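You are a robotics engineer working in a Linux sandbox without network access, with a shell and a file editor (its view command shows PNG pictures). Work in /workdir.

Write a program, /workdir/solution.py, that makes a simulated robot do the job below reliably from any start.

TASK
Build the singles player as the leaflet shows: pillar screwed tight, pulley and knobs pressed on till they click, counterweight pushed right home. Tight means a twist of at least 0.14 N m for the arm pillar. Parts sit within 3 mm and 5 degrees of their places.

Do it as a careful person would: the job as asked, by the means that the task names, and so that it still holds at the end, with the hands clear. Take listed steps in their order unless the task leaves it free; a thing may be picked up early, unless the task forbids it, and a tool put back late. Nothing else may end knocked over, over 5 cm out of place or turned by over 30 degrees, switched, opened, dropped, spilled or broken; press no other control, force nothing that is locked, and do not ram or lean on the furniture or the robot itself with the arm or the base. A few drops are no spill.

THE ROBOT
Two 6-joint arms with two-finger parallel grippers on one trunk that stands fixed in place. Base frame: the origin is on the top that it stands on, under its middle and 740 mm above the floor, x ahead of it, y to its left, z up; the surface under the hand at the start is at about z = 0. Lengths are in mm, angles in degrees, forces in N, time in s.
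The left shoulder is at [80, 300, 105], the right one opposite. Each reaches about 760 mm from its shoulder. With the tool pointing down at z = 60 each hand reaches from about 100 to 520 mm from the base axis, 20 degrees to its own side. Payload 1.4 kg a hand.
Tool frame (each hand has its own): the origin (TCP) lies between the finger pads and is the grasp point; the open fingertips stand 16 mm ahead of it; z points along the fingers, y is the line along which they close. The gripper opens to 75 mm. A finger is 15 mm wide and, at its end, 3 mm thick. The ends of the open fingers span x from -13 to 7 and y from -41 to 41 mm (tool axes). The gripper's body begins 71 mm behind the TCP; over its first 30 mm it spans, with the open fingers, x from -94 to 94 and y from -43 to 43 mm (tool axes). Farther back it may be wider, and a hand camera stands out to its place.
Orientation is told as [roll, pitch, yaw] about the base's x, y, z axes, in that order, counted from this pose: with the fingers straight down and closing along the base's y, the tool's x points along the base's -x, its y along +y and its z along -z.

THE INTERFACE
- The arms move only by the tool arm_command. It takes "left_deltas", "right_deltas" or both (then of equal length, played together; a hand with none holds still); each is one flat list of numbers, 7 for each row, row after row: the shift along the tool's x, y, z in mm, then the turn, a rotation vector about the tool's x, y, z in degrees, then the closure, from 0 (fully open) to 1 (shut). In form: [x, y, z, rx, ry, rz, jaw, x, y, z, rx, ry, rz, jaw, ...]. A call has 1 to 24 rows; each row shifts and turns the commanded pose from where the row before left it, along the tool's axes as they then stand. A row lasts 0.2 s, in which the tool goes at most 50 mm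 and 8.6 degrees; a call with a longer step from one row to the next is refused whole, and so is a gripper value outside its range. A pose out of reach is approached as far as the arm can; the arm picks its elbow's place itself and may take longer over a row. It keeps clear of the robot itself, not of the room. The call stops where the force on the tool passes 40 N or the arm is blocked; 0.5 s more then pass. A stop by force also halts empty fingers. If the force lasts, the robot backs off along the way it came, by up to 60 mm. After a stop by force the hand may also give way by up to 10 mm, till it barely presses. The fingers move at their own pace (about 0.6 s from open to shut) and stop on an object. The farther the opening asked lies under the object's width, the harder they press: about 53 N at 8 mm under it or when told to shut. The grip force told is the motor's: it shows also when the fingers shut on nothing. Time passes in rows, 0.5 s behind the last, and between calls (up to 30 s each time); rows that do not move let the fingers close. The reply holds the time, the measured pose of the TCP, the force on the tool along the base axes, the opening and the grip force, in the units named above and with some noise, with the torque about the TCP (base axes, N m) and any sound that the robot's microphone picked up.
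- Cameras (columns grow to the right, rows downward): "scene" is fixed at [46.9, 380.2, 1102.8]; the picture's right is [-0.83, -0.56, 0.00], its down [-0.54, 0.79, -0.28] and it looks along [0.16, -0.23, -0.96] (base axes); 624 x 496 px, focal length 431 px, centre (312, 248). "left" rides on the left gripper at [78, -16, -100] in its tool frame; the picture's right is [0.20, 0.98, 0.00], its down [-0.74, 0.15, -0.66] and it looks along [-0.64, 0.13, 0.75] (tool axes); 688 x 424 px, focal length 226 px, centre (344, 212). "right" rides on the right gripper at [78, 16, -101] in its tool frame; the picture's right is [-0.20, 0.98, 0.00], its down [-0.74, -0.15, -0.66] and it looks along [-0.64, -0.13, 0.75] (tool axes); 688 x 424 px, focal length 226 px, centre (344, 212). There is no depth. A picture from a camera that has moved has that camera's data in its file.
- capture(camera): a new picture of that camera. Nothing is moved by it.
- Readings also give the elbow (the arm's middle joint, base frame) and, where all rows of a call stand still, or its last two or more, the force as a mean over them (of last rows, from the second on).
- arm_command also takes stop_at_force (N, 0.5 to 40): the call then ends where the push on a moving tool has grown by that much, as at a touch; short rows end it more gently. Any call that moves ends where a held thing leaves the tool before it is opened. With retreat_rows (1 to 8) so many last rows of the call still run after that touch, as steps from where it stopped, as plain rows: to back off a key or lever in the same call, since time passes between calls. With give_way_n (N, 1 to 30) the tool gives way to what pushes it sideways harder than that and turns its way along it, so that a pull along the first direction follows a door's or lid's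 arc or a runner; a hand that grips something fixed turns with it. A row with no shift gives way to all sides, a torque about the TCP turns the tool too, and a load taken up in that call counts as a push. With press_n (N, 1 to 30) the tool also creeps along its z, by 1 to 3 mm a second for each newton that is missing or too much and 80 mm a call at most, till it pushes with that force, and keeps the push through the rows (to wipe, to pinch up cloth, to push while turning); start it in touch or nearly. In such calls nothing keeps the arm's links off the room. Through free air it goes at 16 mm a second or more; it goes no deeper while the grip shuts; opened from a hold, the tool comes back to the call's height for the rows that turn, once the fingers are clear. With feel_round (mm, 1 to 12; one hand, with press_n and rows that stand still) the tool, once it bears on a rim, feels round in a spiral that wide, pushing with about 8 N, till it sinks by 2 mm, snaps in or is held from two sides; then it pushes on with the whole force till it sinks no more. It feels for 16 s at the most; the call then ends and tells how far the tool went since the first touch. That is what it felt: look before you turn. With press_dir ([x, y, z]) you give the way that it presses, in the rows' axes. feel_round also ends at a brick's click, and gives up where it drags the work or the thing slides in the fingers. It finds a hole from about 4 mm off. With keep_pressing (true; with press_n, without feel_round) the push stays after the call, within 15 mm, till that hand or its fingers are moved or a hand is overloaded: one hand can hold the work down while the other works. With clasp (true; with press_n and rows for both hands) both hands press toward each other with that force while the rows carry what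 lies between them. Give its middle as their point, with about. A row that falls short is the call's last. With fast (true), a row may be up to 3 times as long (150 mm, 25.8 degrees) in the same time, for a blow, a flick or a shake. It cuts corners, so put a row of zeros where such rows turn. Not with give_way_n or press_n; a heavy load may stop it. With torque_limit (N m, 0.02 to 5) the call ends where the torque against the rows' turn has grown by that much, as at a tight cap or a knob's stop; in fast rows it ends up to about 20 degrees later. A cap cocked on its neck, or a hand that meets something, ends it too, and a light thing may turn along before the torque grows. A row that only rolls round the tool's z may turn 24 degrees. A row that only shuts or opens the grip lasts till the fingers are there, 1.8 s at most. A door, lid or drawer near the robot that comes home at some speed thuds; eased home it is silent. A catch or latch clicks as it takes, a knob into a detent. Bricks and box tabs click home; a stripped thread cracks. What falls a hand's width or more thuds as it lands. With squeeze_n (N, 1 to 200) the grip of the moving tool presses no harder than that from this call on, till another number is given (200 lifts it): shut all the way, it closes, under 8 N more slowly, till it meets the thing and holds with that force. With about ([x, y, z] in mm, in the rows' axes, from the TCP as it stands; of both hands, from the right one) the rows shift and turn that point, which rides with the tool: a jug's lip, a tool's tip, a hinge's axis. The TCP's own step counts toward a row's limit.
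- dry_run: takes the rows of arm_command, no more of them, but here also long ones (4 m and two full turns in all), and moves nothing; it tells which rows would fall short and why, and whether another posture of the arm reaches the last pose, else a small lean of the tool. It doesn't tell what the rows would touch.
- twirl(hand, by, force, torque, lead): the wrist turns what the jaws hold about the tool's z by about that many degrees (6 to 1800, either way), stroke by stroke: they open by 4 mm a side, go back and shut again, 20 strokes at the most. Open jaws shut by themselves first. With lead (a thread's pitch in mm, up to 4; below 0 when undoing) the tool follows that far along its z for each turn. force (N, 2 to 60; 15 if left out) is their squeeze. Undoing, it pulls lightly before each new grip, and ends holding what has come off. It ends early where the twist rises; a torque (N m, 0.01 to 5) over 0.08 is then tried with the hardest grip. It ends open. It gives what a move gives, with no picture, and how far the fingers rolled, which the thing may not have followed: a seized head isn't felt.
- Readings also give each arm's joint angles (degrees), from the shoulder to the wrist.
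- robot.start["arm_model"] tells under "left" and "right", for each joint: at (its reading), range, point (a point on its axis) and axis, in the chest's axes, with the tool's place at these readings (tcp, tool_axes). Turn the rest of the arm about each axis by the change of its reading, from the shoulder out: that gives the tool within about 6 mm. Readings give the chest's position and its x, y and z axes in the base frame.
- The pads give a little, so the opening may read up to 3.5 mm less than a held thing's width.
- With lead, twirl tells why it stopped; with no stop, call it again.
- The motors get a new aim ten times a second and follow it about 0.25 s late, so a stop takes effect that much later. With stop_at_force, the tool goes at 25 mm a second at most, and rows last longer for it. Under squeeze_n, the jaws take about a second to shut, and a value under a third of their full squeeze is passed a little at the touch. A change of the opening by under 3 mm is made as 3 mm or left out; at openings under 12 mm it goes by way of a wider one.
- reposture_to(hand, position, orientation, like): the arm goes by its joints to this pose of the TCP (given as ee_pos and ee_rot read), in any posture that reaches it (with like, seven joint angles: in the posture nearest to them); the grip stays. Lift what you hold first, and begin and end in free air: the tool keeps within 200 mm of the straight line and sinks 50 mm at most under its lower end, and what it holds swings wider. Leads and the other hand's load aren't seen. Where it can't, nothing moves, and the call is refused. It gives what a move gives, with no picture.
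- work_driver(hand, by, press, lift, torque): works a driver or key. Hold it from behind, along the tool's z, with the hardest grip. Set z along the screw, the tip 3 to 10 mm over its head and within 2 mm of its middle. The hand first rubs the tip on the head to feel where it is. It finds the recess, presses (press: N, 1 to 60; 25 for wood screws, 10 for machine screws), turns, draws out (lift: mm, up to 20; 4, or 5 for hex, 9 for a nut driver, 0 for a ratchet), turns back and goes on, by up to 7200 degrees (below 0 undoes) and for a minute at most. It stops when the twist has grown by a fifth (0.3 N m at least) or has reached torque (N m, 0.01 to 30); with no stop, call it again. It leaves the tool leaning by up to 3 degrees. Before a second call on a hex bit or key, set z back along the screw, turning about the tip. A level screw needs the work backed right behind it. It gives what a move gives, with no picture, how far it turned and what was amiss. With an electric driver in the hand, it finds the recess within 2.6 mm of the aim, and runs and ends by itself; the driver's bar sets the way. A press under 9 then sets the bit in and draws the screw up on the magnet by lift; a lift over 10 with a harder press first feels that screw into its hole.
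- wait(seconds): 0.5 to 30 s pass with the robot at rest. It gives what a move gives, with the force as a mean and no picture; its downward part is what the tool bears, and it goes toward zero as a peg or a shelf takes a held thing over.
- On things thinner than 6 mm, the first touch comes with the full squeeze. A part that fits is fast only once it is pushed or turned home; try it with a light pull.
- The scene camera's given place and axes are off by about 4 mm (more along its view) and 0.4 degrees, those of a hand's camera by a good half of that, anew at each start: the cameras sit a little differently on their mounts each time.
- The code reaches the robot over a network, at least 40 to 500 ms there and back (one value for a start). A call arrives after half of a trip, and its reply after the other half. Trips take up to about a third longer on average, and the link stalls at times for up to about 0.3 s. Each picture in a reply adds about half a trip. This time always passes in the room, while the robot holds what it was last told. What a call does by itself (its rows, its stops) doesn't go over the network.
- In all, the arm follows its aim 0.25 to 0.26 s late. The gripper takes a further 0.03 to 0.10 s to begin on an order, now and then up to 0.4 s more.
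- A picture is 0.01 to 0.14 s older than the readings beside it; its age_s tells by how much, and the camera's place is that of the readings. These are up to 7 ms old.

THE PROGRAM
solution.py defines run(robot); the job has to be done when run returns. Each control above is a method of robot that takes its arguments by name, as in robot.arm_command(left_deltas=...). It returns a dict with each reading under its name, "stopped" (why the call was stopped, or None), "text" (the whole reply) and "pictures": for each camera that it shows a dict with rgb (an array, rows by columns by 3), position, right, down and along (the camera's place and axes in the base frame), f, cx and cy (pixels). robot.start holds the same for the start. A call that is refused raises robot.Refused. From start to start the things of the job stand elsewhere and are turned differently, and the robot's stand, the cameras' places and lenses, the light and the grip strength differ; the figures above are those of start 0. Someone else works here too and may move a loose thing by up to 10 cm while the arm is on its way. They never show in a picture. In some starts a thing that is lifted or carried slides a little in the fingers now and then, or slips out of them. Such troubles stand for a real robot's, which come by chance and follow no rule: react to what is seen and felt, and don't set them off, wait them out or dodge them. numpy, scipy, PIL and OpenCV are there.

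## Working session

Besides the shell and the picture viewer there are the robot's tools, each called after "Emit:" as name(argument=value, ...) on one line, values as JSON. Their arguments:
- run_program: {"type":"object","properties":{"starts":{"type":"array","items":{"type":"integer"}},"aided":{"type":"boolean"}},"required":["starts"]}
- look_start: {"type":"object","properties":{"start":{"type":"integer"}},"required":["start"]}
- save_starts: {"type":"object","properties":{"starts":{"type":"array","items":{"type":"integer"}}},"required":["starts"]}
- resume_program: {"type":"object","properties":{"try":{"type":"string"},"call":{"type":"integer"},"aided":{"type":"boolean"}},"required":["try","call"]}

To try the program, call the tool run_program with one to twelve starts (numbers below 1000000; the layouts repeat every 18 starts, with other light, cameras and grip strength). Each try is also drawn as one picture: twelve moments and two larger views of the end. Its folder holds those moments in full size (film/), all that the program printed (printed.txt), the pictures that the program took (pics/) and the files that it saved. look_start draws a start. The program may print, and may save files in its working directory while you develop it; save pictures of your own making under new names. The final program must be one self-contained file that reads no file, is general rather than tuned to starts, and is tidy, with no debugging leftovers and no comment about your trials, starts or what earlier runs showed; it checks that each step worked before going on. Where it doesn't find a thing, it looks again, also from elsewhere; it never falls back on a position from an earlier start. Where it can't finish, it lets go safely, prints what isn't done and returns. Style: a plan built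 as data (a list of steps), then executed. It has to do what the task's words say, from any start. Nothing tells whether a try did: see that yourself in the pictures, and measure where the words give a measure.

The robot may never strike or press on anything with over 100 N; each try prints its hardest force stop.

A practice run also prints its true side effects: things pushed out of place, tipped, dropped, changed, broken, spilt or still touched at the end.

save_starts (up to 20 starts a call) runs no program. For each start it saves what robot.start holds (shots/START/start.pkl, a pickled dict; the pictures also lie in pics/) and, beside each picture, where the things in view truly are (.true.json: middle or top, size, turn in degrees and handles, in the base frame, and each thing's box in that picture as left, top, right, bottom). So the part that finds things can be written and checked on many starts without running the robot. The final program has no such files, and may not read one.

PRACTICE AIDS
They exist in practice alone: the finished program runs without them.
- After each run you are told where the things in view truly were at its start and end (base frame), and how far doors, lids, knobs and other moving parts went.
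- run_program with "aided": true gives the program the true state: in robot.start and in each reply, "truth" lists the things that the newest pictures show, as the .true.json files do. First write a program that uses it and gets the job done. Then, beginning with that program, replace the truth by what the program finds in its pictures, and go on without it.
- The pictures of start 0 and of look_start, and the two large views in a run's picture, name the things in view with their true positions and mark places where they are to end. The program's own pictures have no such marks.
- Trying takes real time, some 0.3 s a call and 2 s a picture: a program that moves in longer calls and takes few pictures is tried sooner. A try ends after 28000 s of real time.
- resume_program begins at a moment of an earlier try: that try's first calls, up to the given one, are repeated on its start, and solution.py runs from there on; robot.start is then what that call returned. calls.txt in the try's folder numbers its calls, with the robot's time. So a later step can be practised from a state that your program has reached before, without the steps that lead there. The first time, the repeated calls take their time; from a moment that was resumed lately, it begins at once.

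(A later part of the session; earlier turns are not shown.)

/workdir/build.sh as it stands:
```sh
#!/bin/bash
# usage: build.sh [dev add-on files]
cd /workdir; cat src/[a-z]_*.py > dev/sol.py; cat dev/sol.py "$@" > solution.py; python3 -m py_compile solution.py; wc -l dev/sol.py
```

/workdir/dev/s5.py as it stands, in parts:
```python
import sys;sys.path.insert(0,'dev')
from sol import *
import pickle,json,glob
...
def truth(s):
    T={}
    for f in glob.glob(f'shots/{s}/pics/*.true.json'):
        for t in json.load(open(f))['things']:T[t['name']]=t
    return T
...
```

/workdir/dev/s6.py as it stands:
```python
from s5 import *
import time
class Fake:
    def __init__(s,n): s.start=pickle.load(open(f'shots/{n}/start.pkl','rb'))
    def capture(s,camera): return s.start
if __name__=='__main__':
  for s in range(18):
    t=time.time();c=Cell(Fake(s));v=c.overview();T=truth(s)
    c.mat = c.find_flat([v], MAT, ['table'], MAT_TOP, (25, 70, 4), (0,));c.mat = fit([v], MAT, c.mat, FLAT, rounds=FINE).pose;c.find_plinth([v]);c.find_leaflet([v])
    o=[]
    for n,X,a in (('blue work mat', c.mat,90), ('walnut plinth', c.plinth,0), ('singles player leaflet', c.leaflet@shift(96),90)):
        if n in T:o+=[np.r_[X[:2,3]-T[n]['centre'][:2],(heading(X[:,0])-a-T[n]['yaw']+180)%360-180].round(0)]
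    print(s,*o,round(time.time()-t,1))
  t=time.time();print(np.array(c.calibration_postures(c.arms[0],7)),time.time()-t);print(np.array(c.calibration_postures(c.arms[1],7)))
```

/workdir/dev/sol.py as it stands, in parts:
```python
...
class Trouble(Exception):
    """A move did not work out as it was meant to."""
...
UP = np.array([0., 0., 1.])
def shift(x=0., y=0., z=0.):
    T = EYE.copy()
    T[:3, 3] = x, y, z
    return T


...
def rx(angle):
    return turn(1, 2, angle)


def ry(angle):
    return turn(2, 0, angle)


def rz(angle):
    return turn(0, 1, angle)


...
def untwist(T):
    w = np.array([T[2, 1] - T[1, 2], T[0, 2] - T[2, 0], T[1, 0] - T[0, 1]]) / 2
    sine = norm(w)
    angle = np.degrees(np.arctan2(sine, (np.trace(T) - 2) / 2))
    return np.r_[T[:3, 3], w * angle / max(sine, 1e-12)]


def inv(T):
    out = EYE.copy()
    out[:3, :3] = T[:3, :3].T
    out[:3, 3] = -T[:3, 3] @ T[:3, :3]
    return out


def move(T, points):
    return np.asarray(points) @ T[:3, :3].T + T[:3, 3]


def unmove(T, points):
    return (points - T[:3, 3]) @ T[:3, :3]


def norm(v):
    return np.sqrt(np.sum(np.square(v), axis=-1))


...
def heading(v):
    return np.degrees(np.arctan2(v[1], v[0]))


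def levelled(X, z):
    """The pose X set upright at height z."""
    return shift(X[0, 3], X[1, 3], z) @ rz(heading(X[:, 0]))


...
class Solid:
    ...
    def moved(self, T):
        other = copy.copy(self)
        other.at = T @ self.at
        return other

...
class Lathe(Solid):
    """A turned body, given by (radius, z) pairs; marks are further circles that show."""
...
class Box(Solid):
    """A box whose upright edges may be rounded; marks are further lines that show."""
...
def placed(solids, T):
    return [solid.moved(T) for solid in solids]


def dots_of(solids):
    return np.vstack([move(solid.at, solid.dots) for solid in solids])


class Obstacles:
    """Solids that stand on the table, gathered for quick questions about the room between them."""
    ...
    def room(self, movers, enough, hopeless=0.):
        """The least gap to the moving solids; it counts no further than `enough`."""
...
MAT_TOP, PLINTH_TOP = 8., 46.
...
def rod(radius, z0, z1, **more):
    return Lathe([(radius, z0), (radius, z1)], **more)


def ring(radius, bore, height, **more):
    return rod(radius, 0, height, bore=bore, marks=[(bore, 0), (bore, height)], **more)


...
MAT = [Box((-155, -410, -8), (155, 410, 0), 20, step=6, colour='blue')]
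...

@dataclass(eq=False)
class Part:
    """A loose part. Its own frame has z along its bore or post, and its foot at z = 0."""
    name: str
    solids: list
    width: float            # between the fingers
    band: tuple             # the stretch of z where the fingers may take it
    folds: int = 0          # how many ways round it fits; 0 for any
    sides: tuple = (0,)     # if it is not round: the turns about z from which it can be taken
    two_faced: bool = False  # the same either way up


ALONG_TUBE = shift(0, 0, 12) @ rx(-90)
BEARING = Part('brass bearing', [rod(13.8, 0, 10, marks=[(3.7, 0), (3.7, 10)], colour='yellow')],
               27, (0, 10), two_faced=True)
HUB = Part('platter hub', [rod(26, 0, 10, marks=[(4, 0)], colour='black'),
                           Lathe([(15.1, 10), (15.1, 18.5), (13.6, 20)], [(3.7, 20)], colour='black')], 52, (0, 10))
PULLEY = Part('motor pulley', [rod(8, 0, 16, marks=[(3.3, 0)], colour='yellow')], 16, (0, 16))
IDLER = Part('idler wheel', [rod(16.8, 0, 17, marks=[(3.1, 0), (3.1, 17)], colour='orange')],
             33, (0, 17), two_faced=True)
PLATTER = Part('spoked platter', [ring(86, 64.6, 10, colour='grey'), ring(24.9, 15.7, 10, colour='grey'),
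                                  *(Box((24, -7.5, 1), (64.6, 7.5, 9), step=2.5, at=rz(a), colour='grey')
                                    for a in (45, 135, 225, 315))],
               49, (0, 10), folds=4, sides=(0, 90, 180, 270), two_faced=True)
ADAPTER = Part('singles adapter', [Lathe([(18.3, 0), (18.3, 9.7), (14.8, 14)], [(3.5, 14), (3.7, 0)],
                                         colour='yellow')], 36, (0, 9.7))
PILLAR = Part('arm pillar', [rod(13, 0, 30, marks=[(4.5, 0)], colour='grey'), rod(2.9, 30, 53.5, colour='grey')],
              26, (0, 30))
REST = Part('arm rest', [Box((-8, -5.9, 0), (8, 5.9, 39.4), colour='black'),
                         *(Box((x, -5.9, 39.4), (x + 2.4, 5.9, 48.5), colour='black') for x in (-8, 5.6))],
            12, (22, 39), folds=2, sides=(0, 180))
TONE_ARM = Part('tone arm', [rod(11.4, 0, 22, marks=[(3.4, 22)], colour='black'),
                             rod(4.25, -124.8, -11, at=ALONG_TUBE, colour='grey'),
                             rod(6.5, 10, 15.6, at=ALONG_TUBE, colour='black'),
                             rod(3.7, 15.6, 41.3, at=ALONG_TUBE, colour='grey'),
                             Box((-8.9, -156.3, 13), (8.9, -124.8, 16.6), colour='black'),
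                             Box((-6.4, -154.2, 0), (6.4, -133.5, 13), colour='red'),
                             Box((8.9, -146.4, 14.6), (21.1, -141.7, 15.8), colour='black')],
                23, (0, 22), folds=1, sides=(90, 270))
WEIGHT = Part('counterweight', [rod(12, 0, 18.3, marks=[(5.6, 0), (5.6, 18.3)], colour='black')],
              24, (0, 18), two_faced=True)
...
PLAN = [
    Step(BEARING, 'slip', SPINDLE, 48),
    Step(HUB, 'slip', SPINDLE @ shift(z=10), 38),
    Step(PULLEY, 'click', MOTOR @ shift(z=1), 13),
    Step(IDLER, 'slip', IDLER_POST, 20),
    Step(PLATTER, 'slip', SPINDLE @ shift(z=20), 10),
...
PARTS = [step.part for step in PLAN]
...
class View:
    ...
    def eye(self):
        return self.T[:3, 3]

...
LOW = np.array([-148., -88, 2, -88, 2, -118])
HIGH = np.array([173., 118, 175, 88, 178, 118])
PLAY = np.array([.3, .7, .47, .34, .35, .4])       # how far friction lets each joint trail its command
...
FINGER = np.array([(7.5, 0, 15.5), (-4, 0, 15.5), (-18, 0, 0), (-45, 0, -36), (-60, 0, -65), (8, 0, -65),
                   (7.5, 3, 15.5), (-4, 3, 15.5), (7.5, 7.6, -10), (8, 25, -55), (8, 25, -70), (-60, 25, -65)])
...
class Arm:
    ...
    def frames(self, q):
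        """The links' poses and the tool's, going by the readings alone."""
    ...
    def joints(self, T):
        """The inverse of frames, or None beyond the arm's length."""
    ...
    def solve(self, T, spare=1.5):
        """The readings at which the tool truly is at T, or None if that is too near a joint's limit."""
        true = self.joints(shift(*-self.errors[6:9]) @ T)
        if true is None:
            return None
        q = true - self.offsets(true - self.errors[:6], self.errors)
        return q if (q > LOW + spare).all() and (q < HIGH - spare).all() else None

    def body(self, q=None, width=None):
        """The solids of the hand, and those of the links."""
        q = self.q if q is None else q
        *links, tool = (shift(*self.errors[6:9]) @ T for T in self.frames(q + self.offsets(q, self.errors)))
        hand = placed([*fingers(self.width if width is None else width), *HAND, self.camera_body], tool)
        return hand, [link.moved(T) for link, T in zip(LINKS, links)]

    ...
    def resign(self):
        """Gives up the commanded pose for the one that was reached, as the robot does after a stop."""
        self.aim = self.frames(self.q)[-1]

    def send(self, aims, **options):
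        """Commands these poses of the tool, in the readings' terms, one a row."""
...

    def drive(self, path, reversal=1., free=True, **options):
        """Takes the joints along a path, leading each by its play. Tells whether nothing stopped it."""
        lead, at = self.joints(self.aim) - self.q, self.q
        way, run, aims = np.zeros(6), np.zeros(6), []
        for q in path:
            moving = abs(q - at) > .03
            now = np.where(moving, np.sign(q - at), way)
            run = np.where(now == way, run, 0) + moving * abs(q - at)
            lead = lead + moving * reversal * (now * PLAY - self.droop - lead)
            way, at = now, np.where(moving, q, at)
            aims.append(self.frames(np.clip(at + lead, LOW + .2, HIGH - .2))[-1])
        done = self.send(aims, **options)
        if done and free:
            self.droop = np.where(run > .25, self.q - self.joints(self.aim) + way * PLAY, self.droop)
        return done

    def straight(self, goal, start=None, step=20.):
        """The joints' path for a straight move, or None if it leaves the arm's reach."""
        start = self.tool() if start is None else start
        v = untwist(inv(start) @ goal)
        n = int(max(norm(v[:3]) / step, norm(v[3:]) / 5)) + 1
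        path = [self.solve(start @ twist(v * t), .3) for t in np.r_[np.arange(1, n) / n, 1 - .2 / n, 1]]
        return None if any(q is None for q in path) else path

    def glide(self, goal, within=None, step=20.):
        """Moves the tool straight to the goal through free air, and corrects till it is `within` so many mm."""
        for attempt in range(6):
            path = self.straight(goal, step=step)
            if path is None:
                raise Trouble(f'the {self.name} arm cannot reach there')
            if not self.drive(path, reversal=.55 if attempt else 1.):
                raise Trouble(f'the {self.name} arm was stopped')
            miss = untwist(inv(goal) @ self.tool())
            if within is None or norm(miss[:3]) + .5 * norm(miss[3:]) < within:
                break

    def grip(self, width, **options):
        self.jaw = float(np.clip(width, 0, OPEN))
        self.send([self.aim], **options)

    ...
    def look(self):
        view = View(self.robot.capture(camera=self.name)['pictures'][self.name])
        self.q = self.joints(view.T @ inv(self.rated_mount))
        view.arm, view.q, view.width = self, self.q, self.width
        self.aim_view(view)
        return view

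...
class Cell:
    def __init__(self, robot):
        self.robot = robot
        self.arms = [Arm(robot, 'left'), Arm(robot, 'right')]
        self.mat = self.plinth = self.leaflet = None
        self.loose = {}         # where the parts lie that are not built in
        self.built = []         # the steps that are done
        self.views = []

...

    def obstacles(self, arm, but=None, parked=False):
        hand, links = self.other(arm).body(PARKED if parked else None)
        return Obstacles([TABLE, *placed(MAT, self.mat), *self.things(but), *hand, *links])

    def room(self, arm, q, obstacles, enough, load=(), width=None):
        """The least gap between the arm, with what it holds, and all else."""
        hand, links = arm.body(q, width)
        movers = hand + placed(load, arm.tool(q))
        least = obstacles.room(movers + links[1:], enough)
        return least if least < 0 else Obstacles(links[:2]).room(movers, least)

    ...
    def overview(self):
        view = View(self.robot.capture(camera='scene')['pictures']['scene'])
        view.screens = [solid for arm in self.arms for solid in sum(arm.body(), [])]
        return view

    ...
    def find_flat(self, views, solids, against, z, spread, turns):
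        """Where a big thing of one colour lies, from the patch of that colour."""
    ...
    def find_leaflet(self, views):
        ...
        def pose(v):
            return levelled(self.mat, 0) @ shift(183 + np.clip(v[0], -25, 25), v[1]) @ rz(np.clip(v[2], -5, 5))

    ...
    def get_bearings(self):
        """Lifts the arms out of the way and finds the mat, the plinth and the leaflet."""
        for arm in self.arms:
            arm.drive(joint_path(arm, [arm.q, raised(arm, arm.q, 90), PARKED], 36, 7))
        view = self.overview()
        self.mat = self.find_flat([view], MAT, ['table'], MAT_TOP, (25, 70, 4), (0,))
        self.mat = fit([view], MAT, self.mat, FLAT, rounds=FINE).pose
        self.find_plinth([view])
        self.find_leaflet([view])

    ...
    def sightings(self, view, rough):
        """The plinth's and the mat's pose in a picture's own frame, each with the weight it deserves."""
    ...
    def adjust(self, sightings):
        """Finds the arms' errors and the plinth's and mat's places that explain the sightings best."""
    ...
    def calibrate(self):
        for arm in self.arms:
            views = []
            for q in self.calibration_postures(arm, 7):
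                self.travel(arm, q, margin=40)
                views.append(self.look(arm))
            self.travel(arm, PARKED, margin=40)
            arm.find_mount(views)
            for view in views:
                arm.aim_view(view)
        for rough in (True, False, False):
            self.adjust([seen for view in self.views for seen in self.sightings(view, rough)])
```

```bash
cd /workdir/src; python3 - <<'E'
s=open('d_arm.py').read()
s=s.replace("        self.q = self.joints(view.T @ inv(self.rated_mount))\n","")
a=s.index("    def drive(");b=s.index("    def straight(")
s=s[:a]+'''    def drive(self, path, free=True, **options):
        """Takes the joints along a path, leading each by its play. Tells whether nothing stopped it."""
        lead, at = self.joints(self.aim) - self.q, self.q
        way, run, aims = np.zeros(6), np.zeros(6), []
        for q in path:
            moving = abs(q - at) > .04
            now = np.where(moving, np.sign(q - at), way)
            run = np.where(now == way, run, 0) + moving * abs(q - at)
            lead = np.where(moving, now * PLAY - self.droop, lead)
            way, at = now, np.where(moving, q, at)
            aims.append(self.frames(np.clip(at + lead, LOW + .2, HIGH - .2))[-1])
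        done = self.send(aims, **options)
        if done and free:
            self.droop += .4 * (run > .8) * (self.q - self.joints(self.aim) + way * PLAY - self.droop)
        return done

    def nudge(self, goal):
        """A small correction, made with the joints that can make it most exactly."""
        now = self.tool()
        lead = self.joints(self.aim) - self.q + self.droop
        J = np.array([untwist(inv(now) @ self.tool(self.q + row)) for row in np.eye(6)]).T
        scale = np.array([1, 1, 1, .8, .8, .8])
        J, miss = J * scale[:, None], untwist(inv(now) @ goal) * scale
        best = None
        for used in itertools.product((0, 1), repeat=6):
            A = J * used
            change = np.linalg.solve(A.T @ A + .3 * np.eye(6), A.T @ miss)
            doubt = np.where(lead * np.sign(change) > .3 * PLAY, .1, .2)
            cost = np.square(miss - A @ change).sum() + np.square(A * doubt).sum()
            if best is None or cost < best[0]:
                best = cost, change
        way = np.sign(best[1])
        lead = np.where(way == 0, np.clip(lead, -.5 * PLAY, .5 * PLAY), way * np.maximum(lead * way, .65 * PLAY))
        return self.send([self.frames(np.clip(self.q + best[1] + lead - self.droop, LOW + .2, HIGH - .2))[-1]])

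'''+s[b:]
a=s.index("    def glide(");b=s.index("    def grip(")
s=s[:a]+'''    def glide(self, goal, step=20., **options):
        """Moves the tool straight to the goal."""
        path = self.straight(goal, step=step)
        if path is None:
            raise Trouble(f'the {self.name} arm cannot reach there')
        if not self.drive(path, **options):
            raise Trouble(f'the {self.name} arm was stopped: {self.stopped}')

    def settle(self, goal, within):
        """Corrects the tool's pose in free air till it is within so many mm of the goal."""
        for _ in range(5):
            miss = untwist(inv(goal) @ self.tool())
            if norm(miss[:3]) < within and norm(miss[3:]) < 1.2:
                break
            if not self.nudge(goal):
                raise Trouble(f'the {self.name} arm was stopped: {self.stopped}')

    def press(self, way, force, rows, **options):
        """Pushes along a direction in the base frame for so many rows."""
        self.send([self.aim] * rows, press_n=force, press_dir=(way @ self.tool()[:3, :3]).tolist(), **options)
        self.resign()

'''+s[b:]
open('d_arm.py','w').write(s)
s=open('b_kit.py').read()
a=s.index("@dataclass(eq=False)\nclass Part");b=s.index("@dataclass(eq=False)\nclass Step")
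s=s[:a]+'''@dataclass(eq=False)
class Part:
    """A loose part. Its own frame has z along its bore or post, and its foot at z = 0."""
    name: str
    solids: list            # the fingers take the first of them
    band: tuple             # the stretch of z where they may take it
    folds: int = 0          # how many ways round it fits; 0 for any
    sides: tuple = ()       # if it is not round: the turns about z from which it can be taken
    two_faced: bool = False  # the same either way up

    def width(self, side):
        return np.ptp(move(rz(-side), self.solids[0].corners)[:, 1])

    def lowest(self, X):
        return min(move(X @ solid.at, solid.corners)[:, 2].min() for solid in self.solids)

    def middle(self, X):
        return move(X, self.solids[0].middle)


ALONG_TUBE = shift(0, 0, 12) @ rx(-90)
BEARING = Part('brass bearing', [rod(13.8, 0, 10, marks=[(3.7, 0), (3.7, 10)], colour='yellow')],
               (0, 10), two_faced=True)
HUB = Part('platter hub', [rod(26, 0, 10, marks=[(4, 0)], colour='black'),
                           Lathe([(15.1, 10), (15.1, 18.5), (13.6, 20)], [(3.7, 20)], colour='black')], (0, 10))
PULLEY = Part('motor pulley', [rod(8, 0, 16, marks=[(3.3, 0)], colour='yellow')], (0, 16))
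IDLER = Part('idler wheel', [rod(16.8, 0, 17, marks=[(3.1, 0), (3.1, 17)], colour='orange')], (0, 17), two_faced=True)
PLATTER = Part('spoked platter', [ring(24.9, 15.7, 10, colour='grey'), ring(86, 64.6, 10, colour='grey'),
                                  *(Box((24, -7.5, 1), (64.6, 7.5, 9), step=2.5, at=rz(a), colour='grey')
                                    for a in (45, 135, 225, 315))],
               (0, 10), folds=4, sides=(0, 90, 180, 270), two_faced=True)
ADAPTER = Part('singles adapter', [Lathe([(18.3, 0), (18.3, 9.7), (14.8, 14)], [(3.5, 14), (3.7, 0)],
                                         colour='yellow')], (0, 10))
PILLAR = Part('arm pillar', [rod(13, 0, 30, marks=[(4.5, 0)], colour='grey'), rod(2.9, 30, 53.5, colour='grey')],
              (6, 30))
REST = Part('arm rest', [Box((-8, -5.9, 0), (8, 5.9, 39.4), colour='black'),
                         *(Box((x, -5.9, 39.4), (x + 2.4, 5.9, 48.5), colour='black') for x in (-8, 5.6))],
            (18, 39), folds=2, sides=(0, 90, 180, 270))
TONE_ARM = Part('tone arm', [rod(11.4, 0, 22, marks=[(3.4, 22)], colour='black'),
                             rod(4.25, -124.8, -11, at=ALONG_TUBE, colour='grey'),
                             rod(6.5, 10, 15.6, at=ALONG_TUBE, colour='black'),
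                             rod(3.7, 15.6, 41.3, at=ALONG_TUBE, colour='grey'),
                             Box((-8.9, -156.3, 13), (8.9, -124.8, 16.6), colour='black'),
                             Box((-6.4, -154.2, 0), (6.4, -133.5, 13), colour='red'),
                             Box((8.9, -146.4, 14.6), (21.1, -141.7, 15.8), colour='black')],
                (0, 22), folds=1, sides=(90, 270, 65, 115, 245, 295))
WEIGHT = Part('counterweight', [rod(12, 0, 18.3, marks=[(5.6, 0), (5.6, 18.3)], colour='black')],
              (0, 18), two_faced=True)
VOLUME_KNOB = Part('volume knob', [rod(14.1, 0, 18, marks=[(4, 0)], colour='cream')], (0, 18))
SPEED_KNOB = Part('speed knob', [rod(10.2, 0, 18, marks=[(4, 0)], colour='red')], (0, 18))


'''+s[b:]
open('b_kit.py','w').write(s)
s=open('e_cell.py').read()
s=s.replace('''        for rough in (True, False, False):
            self.adjust([seen for view in self.views for seen in self.sightings(view, rough)])
''','''        self.adjust([seen for view in self.views for seen in self.sightings(view, True) if seen[1] == 'plinth'])
        self.mat = self.find_flat(self.views[::2], MAT, ['table'], MAT_TOP, (25, 70, 4), (0,))
        self.find_leaflet(self.views[1::2] + [self.first_view])
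        for rough in (True, False):
            self.adjust([seen for view in self.views for seen in self.sightings(view, rough)])
''')
s=s.replace("        view = self.overview()\n        self.mat","        view = self.first_view = self.overview()\n        self.mat").replace("self.mat = self.plinth = self.leaflet = None","self.mat = self.plinth = self.leaflet = self.first_view = None")
open('e_cell.py','w').write(s)
E
cat > g_plan.py <<'E'


# ---------------------------------------------------------------- planning grips and the way of a part to its seat

SLACK = 11.         # how much wider than a part the fingers stand as they come and go
HOVER = 42.         # how far above its grip the hand stops to look at a part
STEEPEST = np.cos(np.radians(54))


def bite(part, lean):
    """The tool's pose on a part, leaning so from its axis: as deep as what lies under the part allows."""
    low, high = part.band
    for height, depth in itertools.product((.5, .6, .7, .8), np.arange(5, 14.1, .5)):
        G = shift(z=low + (high - low) * (height if abs(lean) < 90 else 1 - height)) @ ry(lean + 180) @ shift(z=-depth)
        tips = move(G, FINGER)
        if ((abs(lean) > 60 or tips[:, 2].min() > low + 1.7) and (abs(lean) < 120 or tips[:, 2].max() < high - 1.7)
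                and (not 35 < abs(lean) < 145 or (-np.sign(lean) * tips[:, 0]).max() < part.width(0) / 2 - 1.7)):
            return G
    return None


def squared(part, X):
    """The pose of a round part, turned about its axis so that its y is level."""
    return X if part.folds or abs(X[2, 2]) > .9999 else X @ rz(heading(X[2, :2]))


@dataclass
class Hold:
    """One way for an arm to have a part at some pose."""
    arm: Arm
    pose: np.ndarray    # the part's
    grip: np.ndarray    # the tool's, in the part's frame
    width: float
    cost: float

    @property
    def tool(self):
        return self.pose @ self.grip


class Planner:
    """Finds the next carry for a step: to the seat if that can be done, else to where the part can be taken anew."""

    def __init__(self, cell, step, shunned=()):
        self.cell, self.step, self.part, self.shunned = cell, step, step.part, shunned
        self.obstacles = {arm: cell.obstacles(arm, self.part, parked=True) for arm in cell.arms}
        bites = ((lean, bite(self.part, lean)) for lean in np.arange(-172.5, 180.1, 7.5))
        self.bites = {lean: G for lean, G in bites if G is not None}
        self.known = {}

    def fits(self, hold, way, reach):
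        """Whether the hand is clear there, and can come along `way` from as far as `reach`."""
        arm, own = hold.arm, Obstacles(placed(self.part.solids, hold.pose))
        for back in (0, reach, reach / 2):
            q = arm.solve(shift(*way * back) @ hold.tool, 2.5 if back == 0 else 1.5)
            if q is None:
                return False
            hand, links = arm.body(q, hold.width + SLACK)
            if (self.obstacles[arm].room(hand[:2], 1., 1.) < 1. or own.room(hand, 2., 2.) < 2.
                    or self.obstacles[arm].room(hand[2:], 5., 5.) < 5. or self.obstacles[arm].room(links[1:], 8., 8.) < 8.
                    or Obstacles(links[:2]).room(hand, 6., 6.) < 6.):
                return False
        return True

    def holds(self, poses, way=UP, reach=HOVER, leans=None):
        """The best hold of each kind on the part, for any of the poses (each comes with a cost)."""
        part, kinds = self.part, {}
        for (X, extra), side in itertools.product(poses, part.sides or np.arange(0, 360, 15)):
            for lean in leans or self.bites:
                grip = rz(side) @ self.bites[lean]
                T = X @ grip
                if T[2, 2] > -STEEPEST or abs(T[2, 1]) > .6:
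                    continue
                for arm in self.cell.arms:
                    q = arm.solve(T, 2.5) if norm(T[:2, 3] - (60, 300 * arm.side)) < 680 else None
                    if q is not None:
                        cost = (extra + np.exp(-np.minimum(q - LOW, HIGH - q) / 7).sum() + 2 * abs(T[2, 1])
                                + 2 * (T[2, 0] + .15) ** 2 + np.exp((30 - q[2]) / 8)
                                + sum(3 for bad in self.shunned if norm(untwist(inv(bad) @ T)) < 25))
                        kind = arm.name, lean, side if part.folds else None
                        kinds.setdefault(kind, []).append(Hold(arm, X, grip, part.width(side), cost))
        best = {kind: next((hold for hold in sorted(holds, key=lambda h: h.cost) if self.fits(hold, way, reach)), None)
                for kind, holds in kinds.items()}
        return {kind: hold for kind, hold in best.items() if hold}

    def seatings(self):
        step, seat = self.step, self.cell.plinth @ self.step.seat
        poses = [(seat @ rz(360 * k / self.part.folds), 0) for k in range(self.part.folds)] or [(seat, 0)]
        return self.holds(poses, seat[:3, 2], step.travel + 10, [0] if step.how == 'screw' else None)

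    def takings(self, X):
        key = X.tobytes()
        if key not in self.known:
            self.known[key] = self.holds([(squared(self.part, X), 0)])
        return self.known[key]

    def puttings(self, X):
        """Like takings; a round part may also be let go a little short of upright."""
        holds = dict(self.takings(X))
        if X[2, 2] > .99 and not self.part.folds:
            leans = [lean for lean in self.bites if 40 < abs(lean) < 70]
            poses = [(X @ rz(yaw) @ ry(tilt), 1 + tilt / 8) for yaw in range(0, 360, 45) for tilt in (8, 16)]
            poses = [(shift(z=self.part.lowest(X) - self.part.lowest(Y)) @ Y, cost) for Y, cost in poses]
            holds = {**self.holds(poses, leans=leans), **holds}
        return holds

    def rests(self, start, lying):
        """Free places to put the part down, the handiest first."""
        cell, part = self.cell, self.part
        feet = np.array([(60, 300), (60, -300)])
        near = [feet[np.argmin(norm(feet - X[:2, 3]))] for X in (start, cell.plinth @ self.step.seat)]
        spots = np.array(list(itertools.product(range(100, 460, 30), range(-600, 601, 30))), float)
        awkward = sum(np.square((norm(spots - foot) - 320) / 60) for foot in near) + norm(spots - start[:2, 3]) / 200
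        things, used = Obstacles(cell.things(part)), []
        yaws = range(0, 360, 45) if lying or part.folds else (0,)
        for spot in spots[np.argsort(awkward)]:
            if len(used) < 10 and all(norm(spot - other) > 50 for other in used):
                poses = [cell.laid(part, rz(yaw) @ ry(90 * lying), spot) for yaw in yaws]
                poses = [X for X in poses if cell.lies_flat(part, X, 10) and things.room(placed(part.solids, X), 28) >= 28]
                used += [spot] * bool(poses)
                yield from poses

    @staticmethod
    def match(takings, puttings):
        kinds = [kind for kind in takings if kind in puttings]
        return min(((takings[k], puttings[k]) for k in kinds), key=lambda p: p[0].cost + p[1].cost, default=None)

    def next_carry(self, X):
        """The holds at which to take the part and to let it go, and whether that is in its seat."""
        seatings, takings = self.seatings(), self.takings(X)
        if not seatings or not takings:
            raise Trouble(f'no hand can get at the {self.part.name} or at its seat')
        direct = self.match(takings, seatings)
        if direct:
            return *direct, True
        sideways, good = self.step.how == 'push', []
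        for Y in self.rests(X, sideways):
            if self.match(self.takings(Y), seatings):
                good.append(self.puttings(Y) if X[2, 2] < .5 else self.takings(Y))
                carry = self.match(takings, good[-1])
                if carry:
                    return *carry, False
        fallback = None
        for Y in self.rests(X, X[2, 2] < .5):
            carry = self.match(takings, self.takings(Y))
            fallback = fallback or carry
            if carry and any(self.match(self.takings(Y), onward) for onward in good):
                return *carry, False
        if not fallback:
            raise Trouble(f'there is no way to bring the {self.part.name} to its seat')
        return *fallback, False
E
python3 - <<'E'
s=open('e_cell.py').read()
s=s.replace('''    def obstacles(self, arm''','''    def on_mat(self, points):
        """How far inside the mat's edge these points lie."""
        return -MAT[0].moved(self.mat).outline_gap(points)

    def laid(self, part, attitude, spot):
        """The part's pose if it rests in that attitude with its middle over the spot."""
        X = shift(*spot[:2] - part.middle(attitude)[:2]) @ attitude
        return shift(z=MAT_TOP * (self.on_mat(part.middle(X)) > 0) - part.lowest(X)) @ X

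    def lies_flat(self, part, X, margin):
        """Whether the part keeps that far from the mat's edge."""
        inside = self.on_mat(dots_of(placed(part.solids, X)))
        return inside.min() > margin or inside.max() < -margin

    def obstacles(self, arm''')
s=s.replace("return -MAT[0].moved(self.mat).outline_gap(points)","""beyond = abs(unmove(self.mat, points)[..., :2]) - MAT[0].posts[0]
        return MAT[0].rounded - norm(np.maximum(beyond, 0)) - np.minimum(beyond.max(-1), 0)""")
open('e_cell.py','w').write(s)
E
cd ..; cat >> dev/hook.py <<'E'
def true_pose(part, t, cell):
    c = np.array(t['centre'], float); R = rz(t['yaw'])
    if t['tilt'] > 60: R = R @ (rx(-90) if part is WEIGHT else ry(-90))
    elif t['tilt'] > 3:
        g = np.array([cell.on_mat(c + d) - cell.on_mat(c - d) for d in np.eye(3)[:2]]); R = rz(heading(g)) @ ry(-t['tilt'])
    P = dots_of(part.solids)
    return shift(*c) @ R @ shift(*-(P.min(0) + P.max(0)) / 2)
def true_fix(c, T):
    t = T['walnut plinth']; c.plinth = shift(*t['centre'][:2], PLINTH_TOP) @ rz(t['yaw'])
    t = T['counterweight']; t = T.get('blue work mat', dict(centre=[t['centre'][0], t['centre'][1] + 275])); c.mat = shift(*t['centre'][:2], MAT_TOP)
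    t = T.get('singles player leaflet', dict(centre=[t['centre'][0] + 280, t['centre'][1]], yaw=-90)); c.leaflet = shift(*t['centre'][:2]) @ rz(t['yaw'] + 90) @ shift(-96)
E
./build.sh dev/hook.py; cp solution.py dev/solh.py; sed -i 's#python3 -m py_compile#cat dev/sol.py dev/hook.py > dev/solh.py; python3 -m py_compile#' build.sh; sed -i 's/from sol import/from solh import/' dev/s5.py; cat > dev/s9.py <<'E'
from s6 import *
def world(s):
    c=Cell(Fake(s));T=truth(s);true_fix(c,T)
    for p in PARTS:
        if p.name in T:
            X=true_pose(p,T[p.name],c);c.loose[p]=X if 3<T[p.name]['tilt']<60 or p is WEIGHT else c.laid(p,X,p.middle(X))
    return c
def lean(h): T=h.tool;return int(round(np.degrees(np.arcsin(T[2,0]))))
if __name__=='__main__':
  for s in map(int,sys.argv[1:]):
    c=world(s);out=[];t=time.time()
    for st in PLAN:
        o=st.part.name.split()[-1][:5]+':'
        if st.part in c.loose:
          for n in range(4):
            try: a,b,fin=Planner(c,st).next_carry(c.loose[st.part])
            except Trouble as e: o+='!!'+str(e);break
            o+=f'{a.arm.name[0].upper()}{lean(a)}/{lean(b)}'+('' if fin else f'@{b.pose[0,3]:.0f},{b.pose[1,3]:.0f}>')
            if fin:break
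            X=b.pose;c.loose[st.part]=c.laid(st.part,levelled(X,0) if X[2,2]>.9 else X,st.part.middle(X))
          del c.loose[st.part]
        c.built.append(st);out.append(o)
    print(s,*out,round(time.time()-t))
E
(python3 dev/s9.py 0 1 2 3 4 5 6 7 8 > /tmp/a 2>&1 & python3 dev/s9.py 9 10 11 12 13 14 15 16 17 > /tmp/b 2>&1; wait; cat /tmp/a /tmp/b)
```

```text
1167 dev/sol.py
0 beari:L-23/7 hub:L-7/-7 pulle:L-7/-7 wheel:L-15/-15 platt:L-7/-7 adapt:L-7/-7 pilla:R-45/37@160,0>L0/0 rest:R-15/-15 arm:L-15/-15 count:L-23/-23 knob:R-15/-15 knob:L-38/-38 4
1 beari:L-7/-7 hub:L-7/-7 pulle:L-7/-7 wheel:L-7/-7 platt:L-15/-15 adapt:L-7/-7 pilla:R-30/-30@149,-11>L30/-44@160,0>L0/0 rest:L-45/-45 arm:L-15/-15 count:L-8/-8 knob:L-15/-15 knob:R-15/-15 8
2 beari:R-7/-7 hub:R-7/-7 pulle:R-7/-7 wheel:R-7/-7 platt:R-15/-15 adapt:R22/22 pilla:R-8/-8@359,-461>R30/-44@370,-450>R0/0 rest:R-7/-7 arm:R-7/-7 count:R-8/-8 knob:R-7/-7 knob:R-7/-7 8
3 beari:!!no hand can get at the brass bearing or at its seat hub:L-7/-7 pulle:!!no hand can get at the motor pulley or at its seat wheel:R-15/-15 platt:L-7/-7 adapt:L-7/-7 pilla:R-30/44@100,0>L0/0 rest:R-23/-23 arm:L-15/-15 count:L-38/-38 knob:R-30/-30 knob:R-7/-7@190,0>L-7/-7 5
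4 beari:L-7/-7 hub:L-7/-7 pulle:L-7/-7 wheel:L-18/0 platt:L-7/-7 adapt:L-7/-7 pilla:R-45/37@160,0>L0/0 rest:R-15/-15 arm:L-15/-15 count:L-23/-23 knob:R-15/-15 knob:R-38/-38 4
5 beari:L-7/-7 hub:L-7/-7 pulle:L-7/-7 wheel:R-15/-15 platt:L-15/-15 adapt:R-15/-15 pilla:R-30/-30@265,-540>R22/-52@400,-360>R0/0 rest:R-7/-7 arm:R-15/-15 count:R-15/-15 knob:R-7/-7 knob:R-7/-7 9
6 beari:L-7/-7 hub:L0/0 pulle:L-7/-7 wheel:L-7/-7 platt:L-7/-7 adapt:R-4/15 pilla:R-30/44@160,-60>L0/0 rest:R-23/-23 arm:R-38/-38 count:R-23/-19 knob:R-15/-15 knob:R-7/-7 6
7 beari:R-15/-15 hub:L-15/-15 pulle:L-7/-7 wheel:L-23/0 platt:L-15/-15 adapt:L0/-15 pilla:R-15/-15@351,-469>R38/-45@340,-480>R0/0 rest:R-7/-7 arm:R-15/-15 count:R-15/-15 knob:R-7/-7 knob:R-15/-15 7
8 beari:R-7/-7 hub:R-7/-7 pulle:R-7/-7 wheel:R-7/-7 platt:R-30/-30 adapt:R-7/-7 pilla:R7/7@355,-450>R-45/37@340,-450>R0/0 rest:R-15/-15 arm:R-7/-7 count:R7/7 knob:R-7/-7 knob:R-7/-7 7
9 beari:L-7/-7 hub:L-7/-7 pulle:L-7/-7 wheel:L-7/-7 platt:L-7/-7 adapt:L-22/-7 pilla:R-38/44@370,-270>R0/0 rest:R-7/-7 arm:R7/7 count:R-15/-15 knob:R-7/-7 knob:R-23/-23 4
10 beari:L-7/-7 hub:L-7/-7 pulle: wheel:L-16/0 platt:L-15/-15 adapt:L-7/-7 pilla:R-38/36@160,0>L0/0 rest:R-30/-30 arm:L-23/-23 count:L-23/-23 knob:L-23/-23 knob:L-38/-38 3
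11 beari:R-7/-7 hub:R-7/-7 pulle:R-7/-7 wheel:R-7/-7 platt:R-30/-30 adapt:R-7/-7 pilla:R-7/-7@269,-521>R30/-52@280,-510>R0/0 rest:R-15/-15 arm:R-23/-23 count:R-8/-8 knob:R-7/-7 knob:R-15/-15 7
12 beari:L-7/-7 hub:L-7/-7 pulle:L-7/-7 wheel:L-7/-7 platt:L-7/-7 adapt:L-7/-7 pilla:R-8/-8@160,-15>L-45/29@160,0>L0/0 rest:R-15/-15 arm:L-15/-15 count:L-23/-23 knob:R-15/-15 knob:L-38/-38 10
13 beari:L-7/-7 hub:L-7/-7 pulle:L-7/-7 wheel:L-7/-7 platt:L-7/-7 adapt:L-7/-7 pilla:R-38/36@160,0>L0/0 rest:R-15/-15@220,0>L-15/-15 arm:L-15/-15 count:L-15/-15 knob:L-15/-15 knob:L-23/-23 4
14 beari:L-24/0 hub: pulle:L-7/-7 wheel:L-7/-7 platt:L-15/-15 adapt:L-7/-7 pilla:R-45/37@160,0>L0/0 rest:L-45/-45 arm:L-7/-7 count:L-8/-8 knob:L-15/-15 knob:L-23/-23 3
15 beari:L-7/-7 hub:L-7/-7 pulle:L-7/-7 wheel:L-15/-15 platt:L-15/-15 adapt:L-7/-7 pilla:R-8/-8@160,-15>L-45/29@160,0>L0/0 rest:R-45/-45 arm:L-15/-15 count:L-15/-14 knob:R-23/-23 knob:R-7/-7 10
16 beari:L-7/-7 hub:L2/7 pulle:L-7/-7 wheel:L-7/-7 platt:L-15/-15 adapt:L-7/-7 pilla:R-38/36@160,0>L0/0 rest:R-30/-30 arm:L-15/-15 count:L-15/-15 knob:L-15/-15 knob:L-23/-23 4
17 beari:L-7/-7 hub:L-7/-7 pulle:L-7/-7 wheel:L-7/-7 platt:L-7/-7 adapt:L-7/-7 pilla:R-45/29@100,0>L0/0 rest:R-7/-7 arm:R-15/-15 count:R-15/-15 knob:R-7/-7 knob:R-30/-30 4
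```

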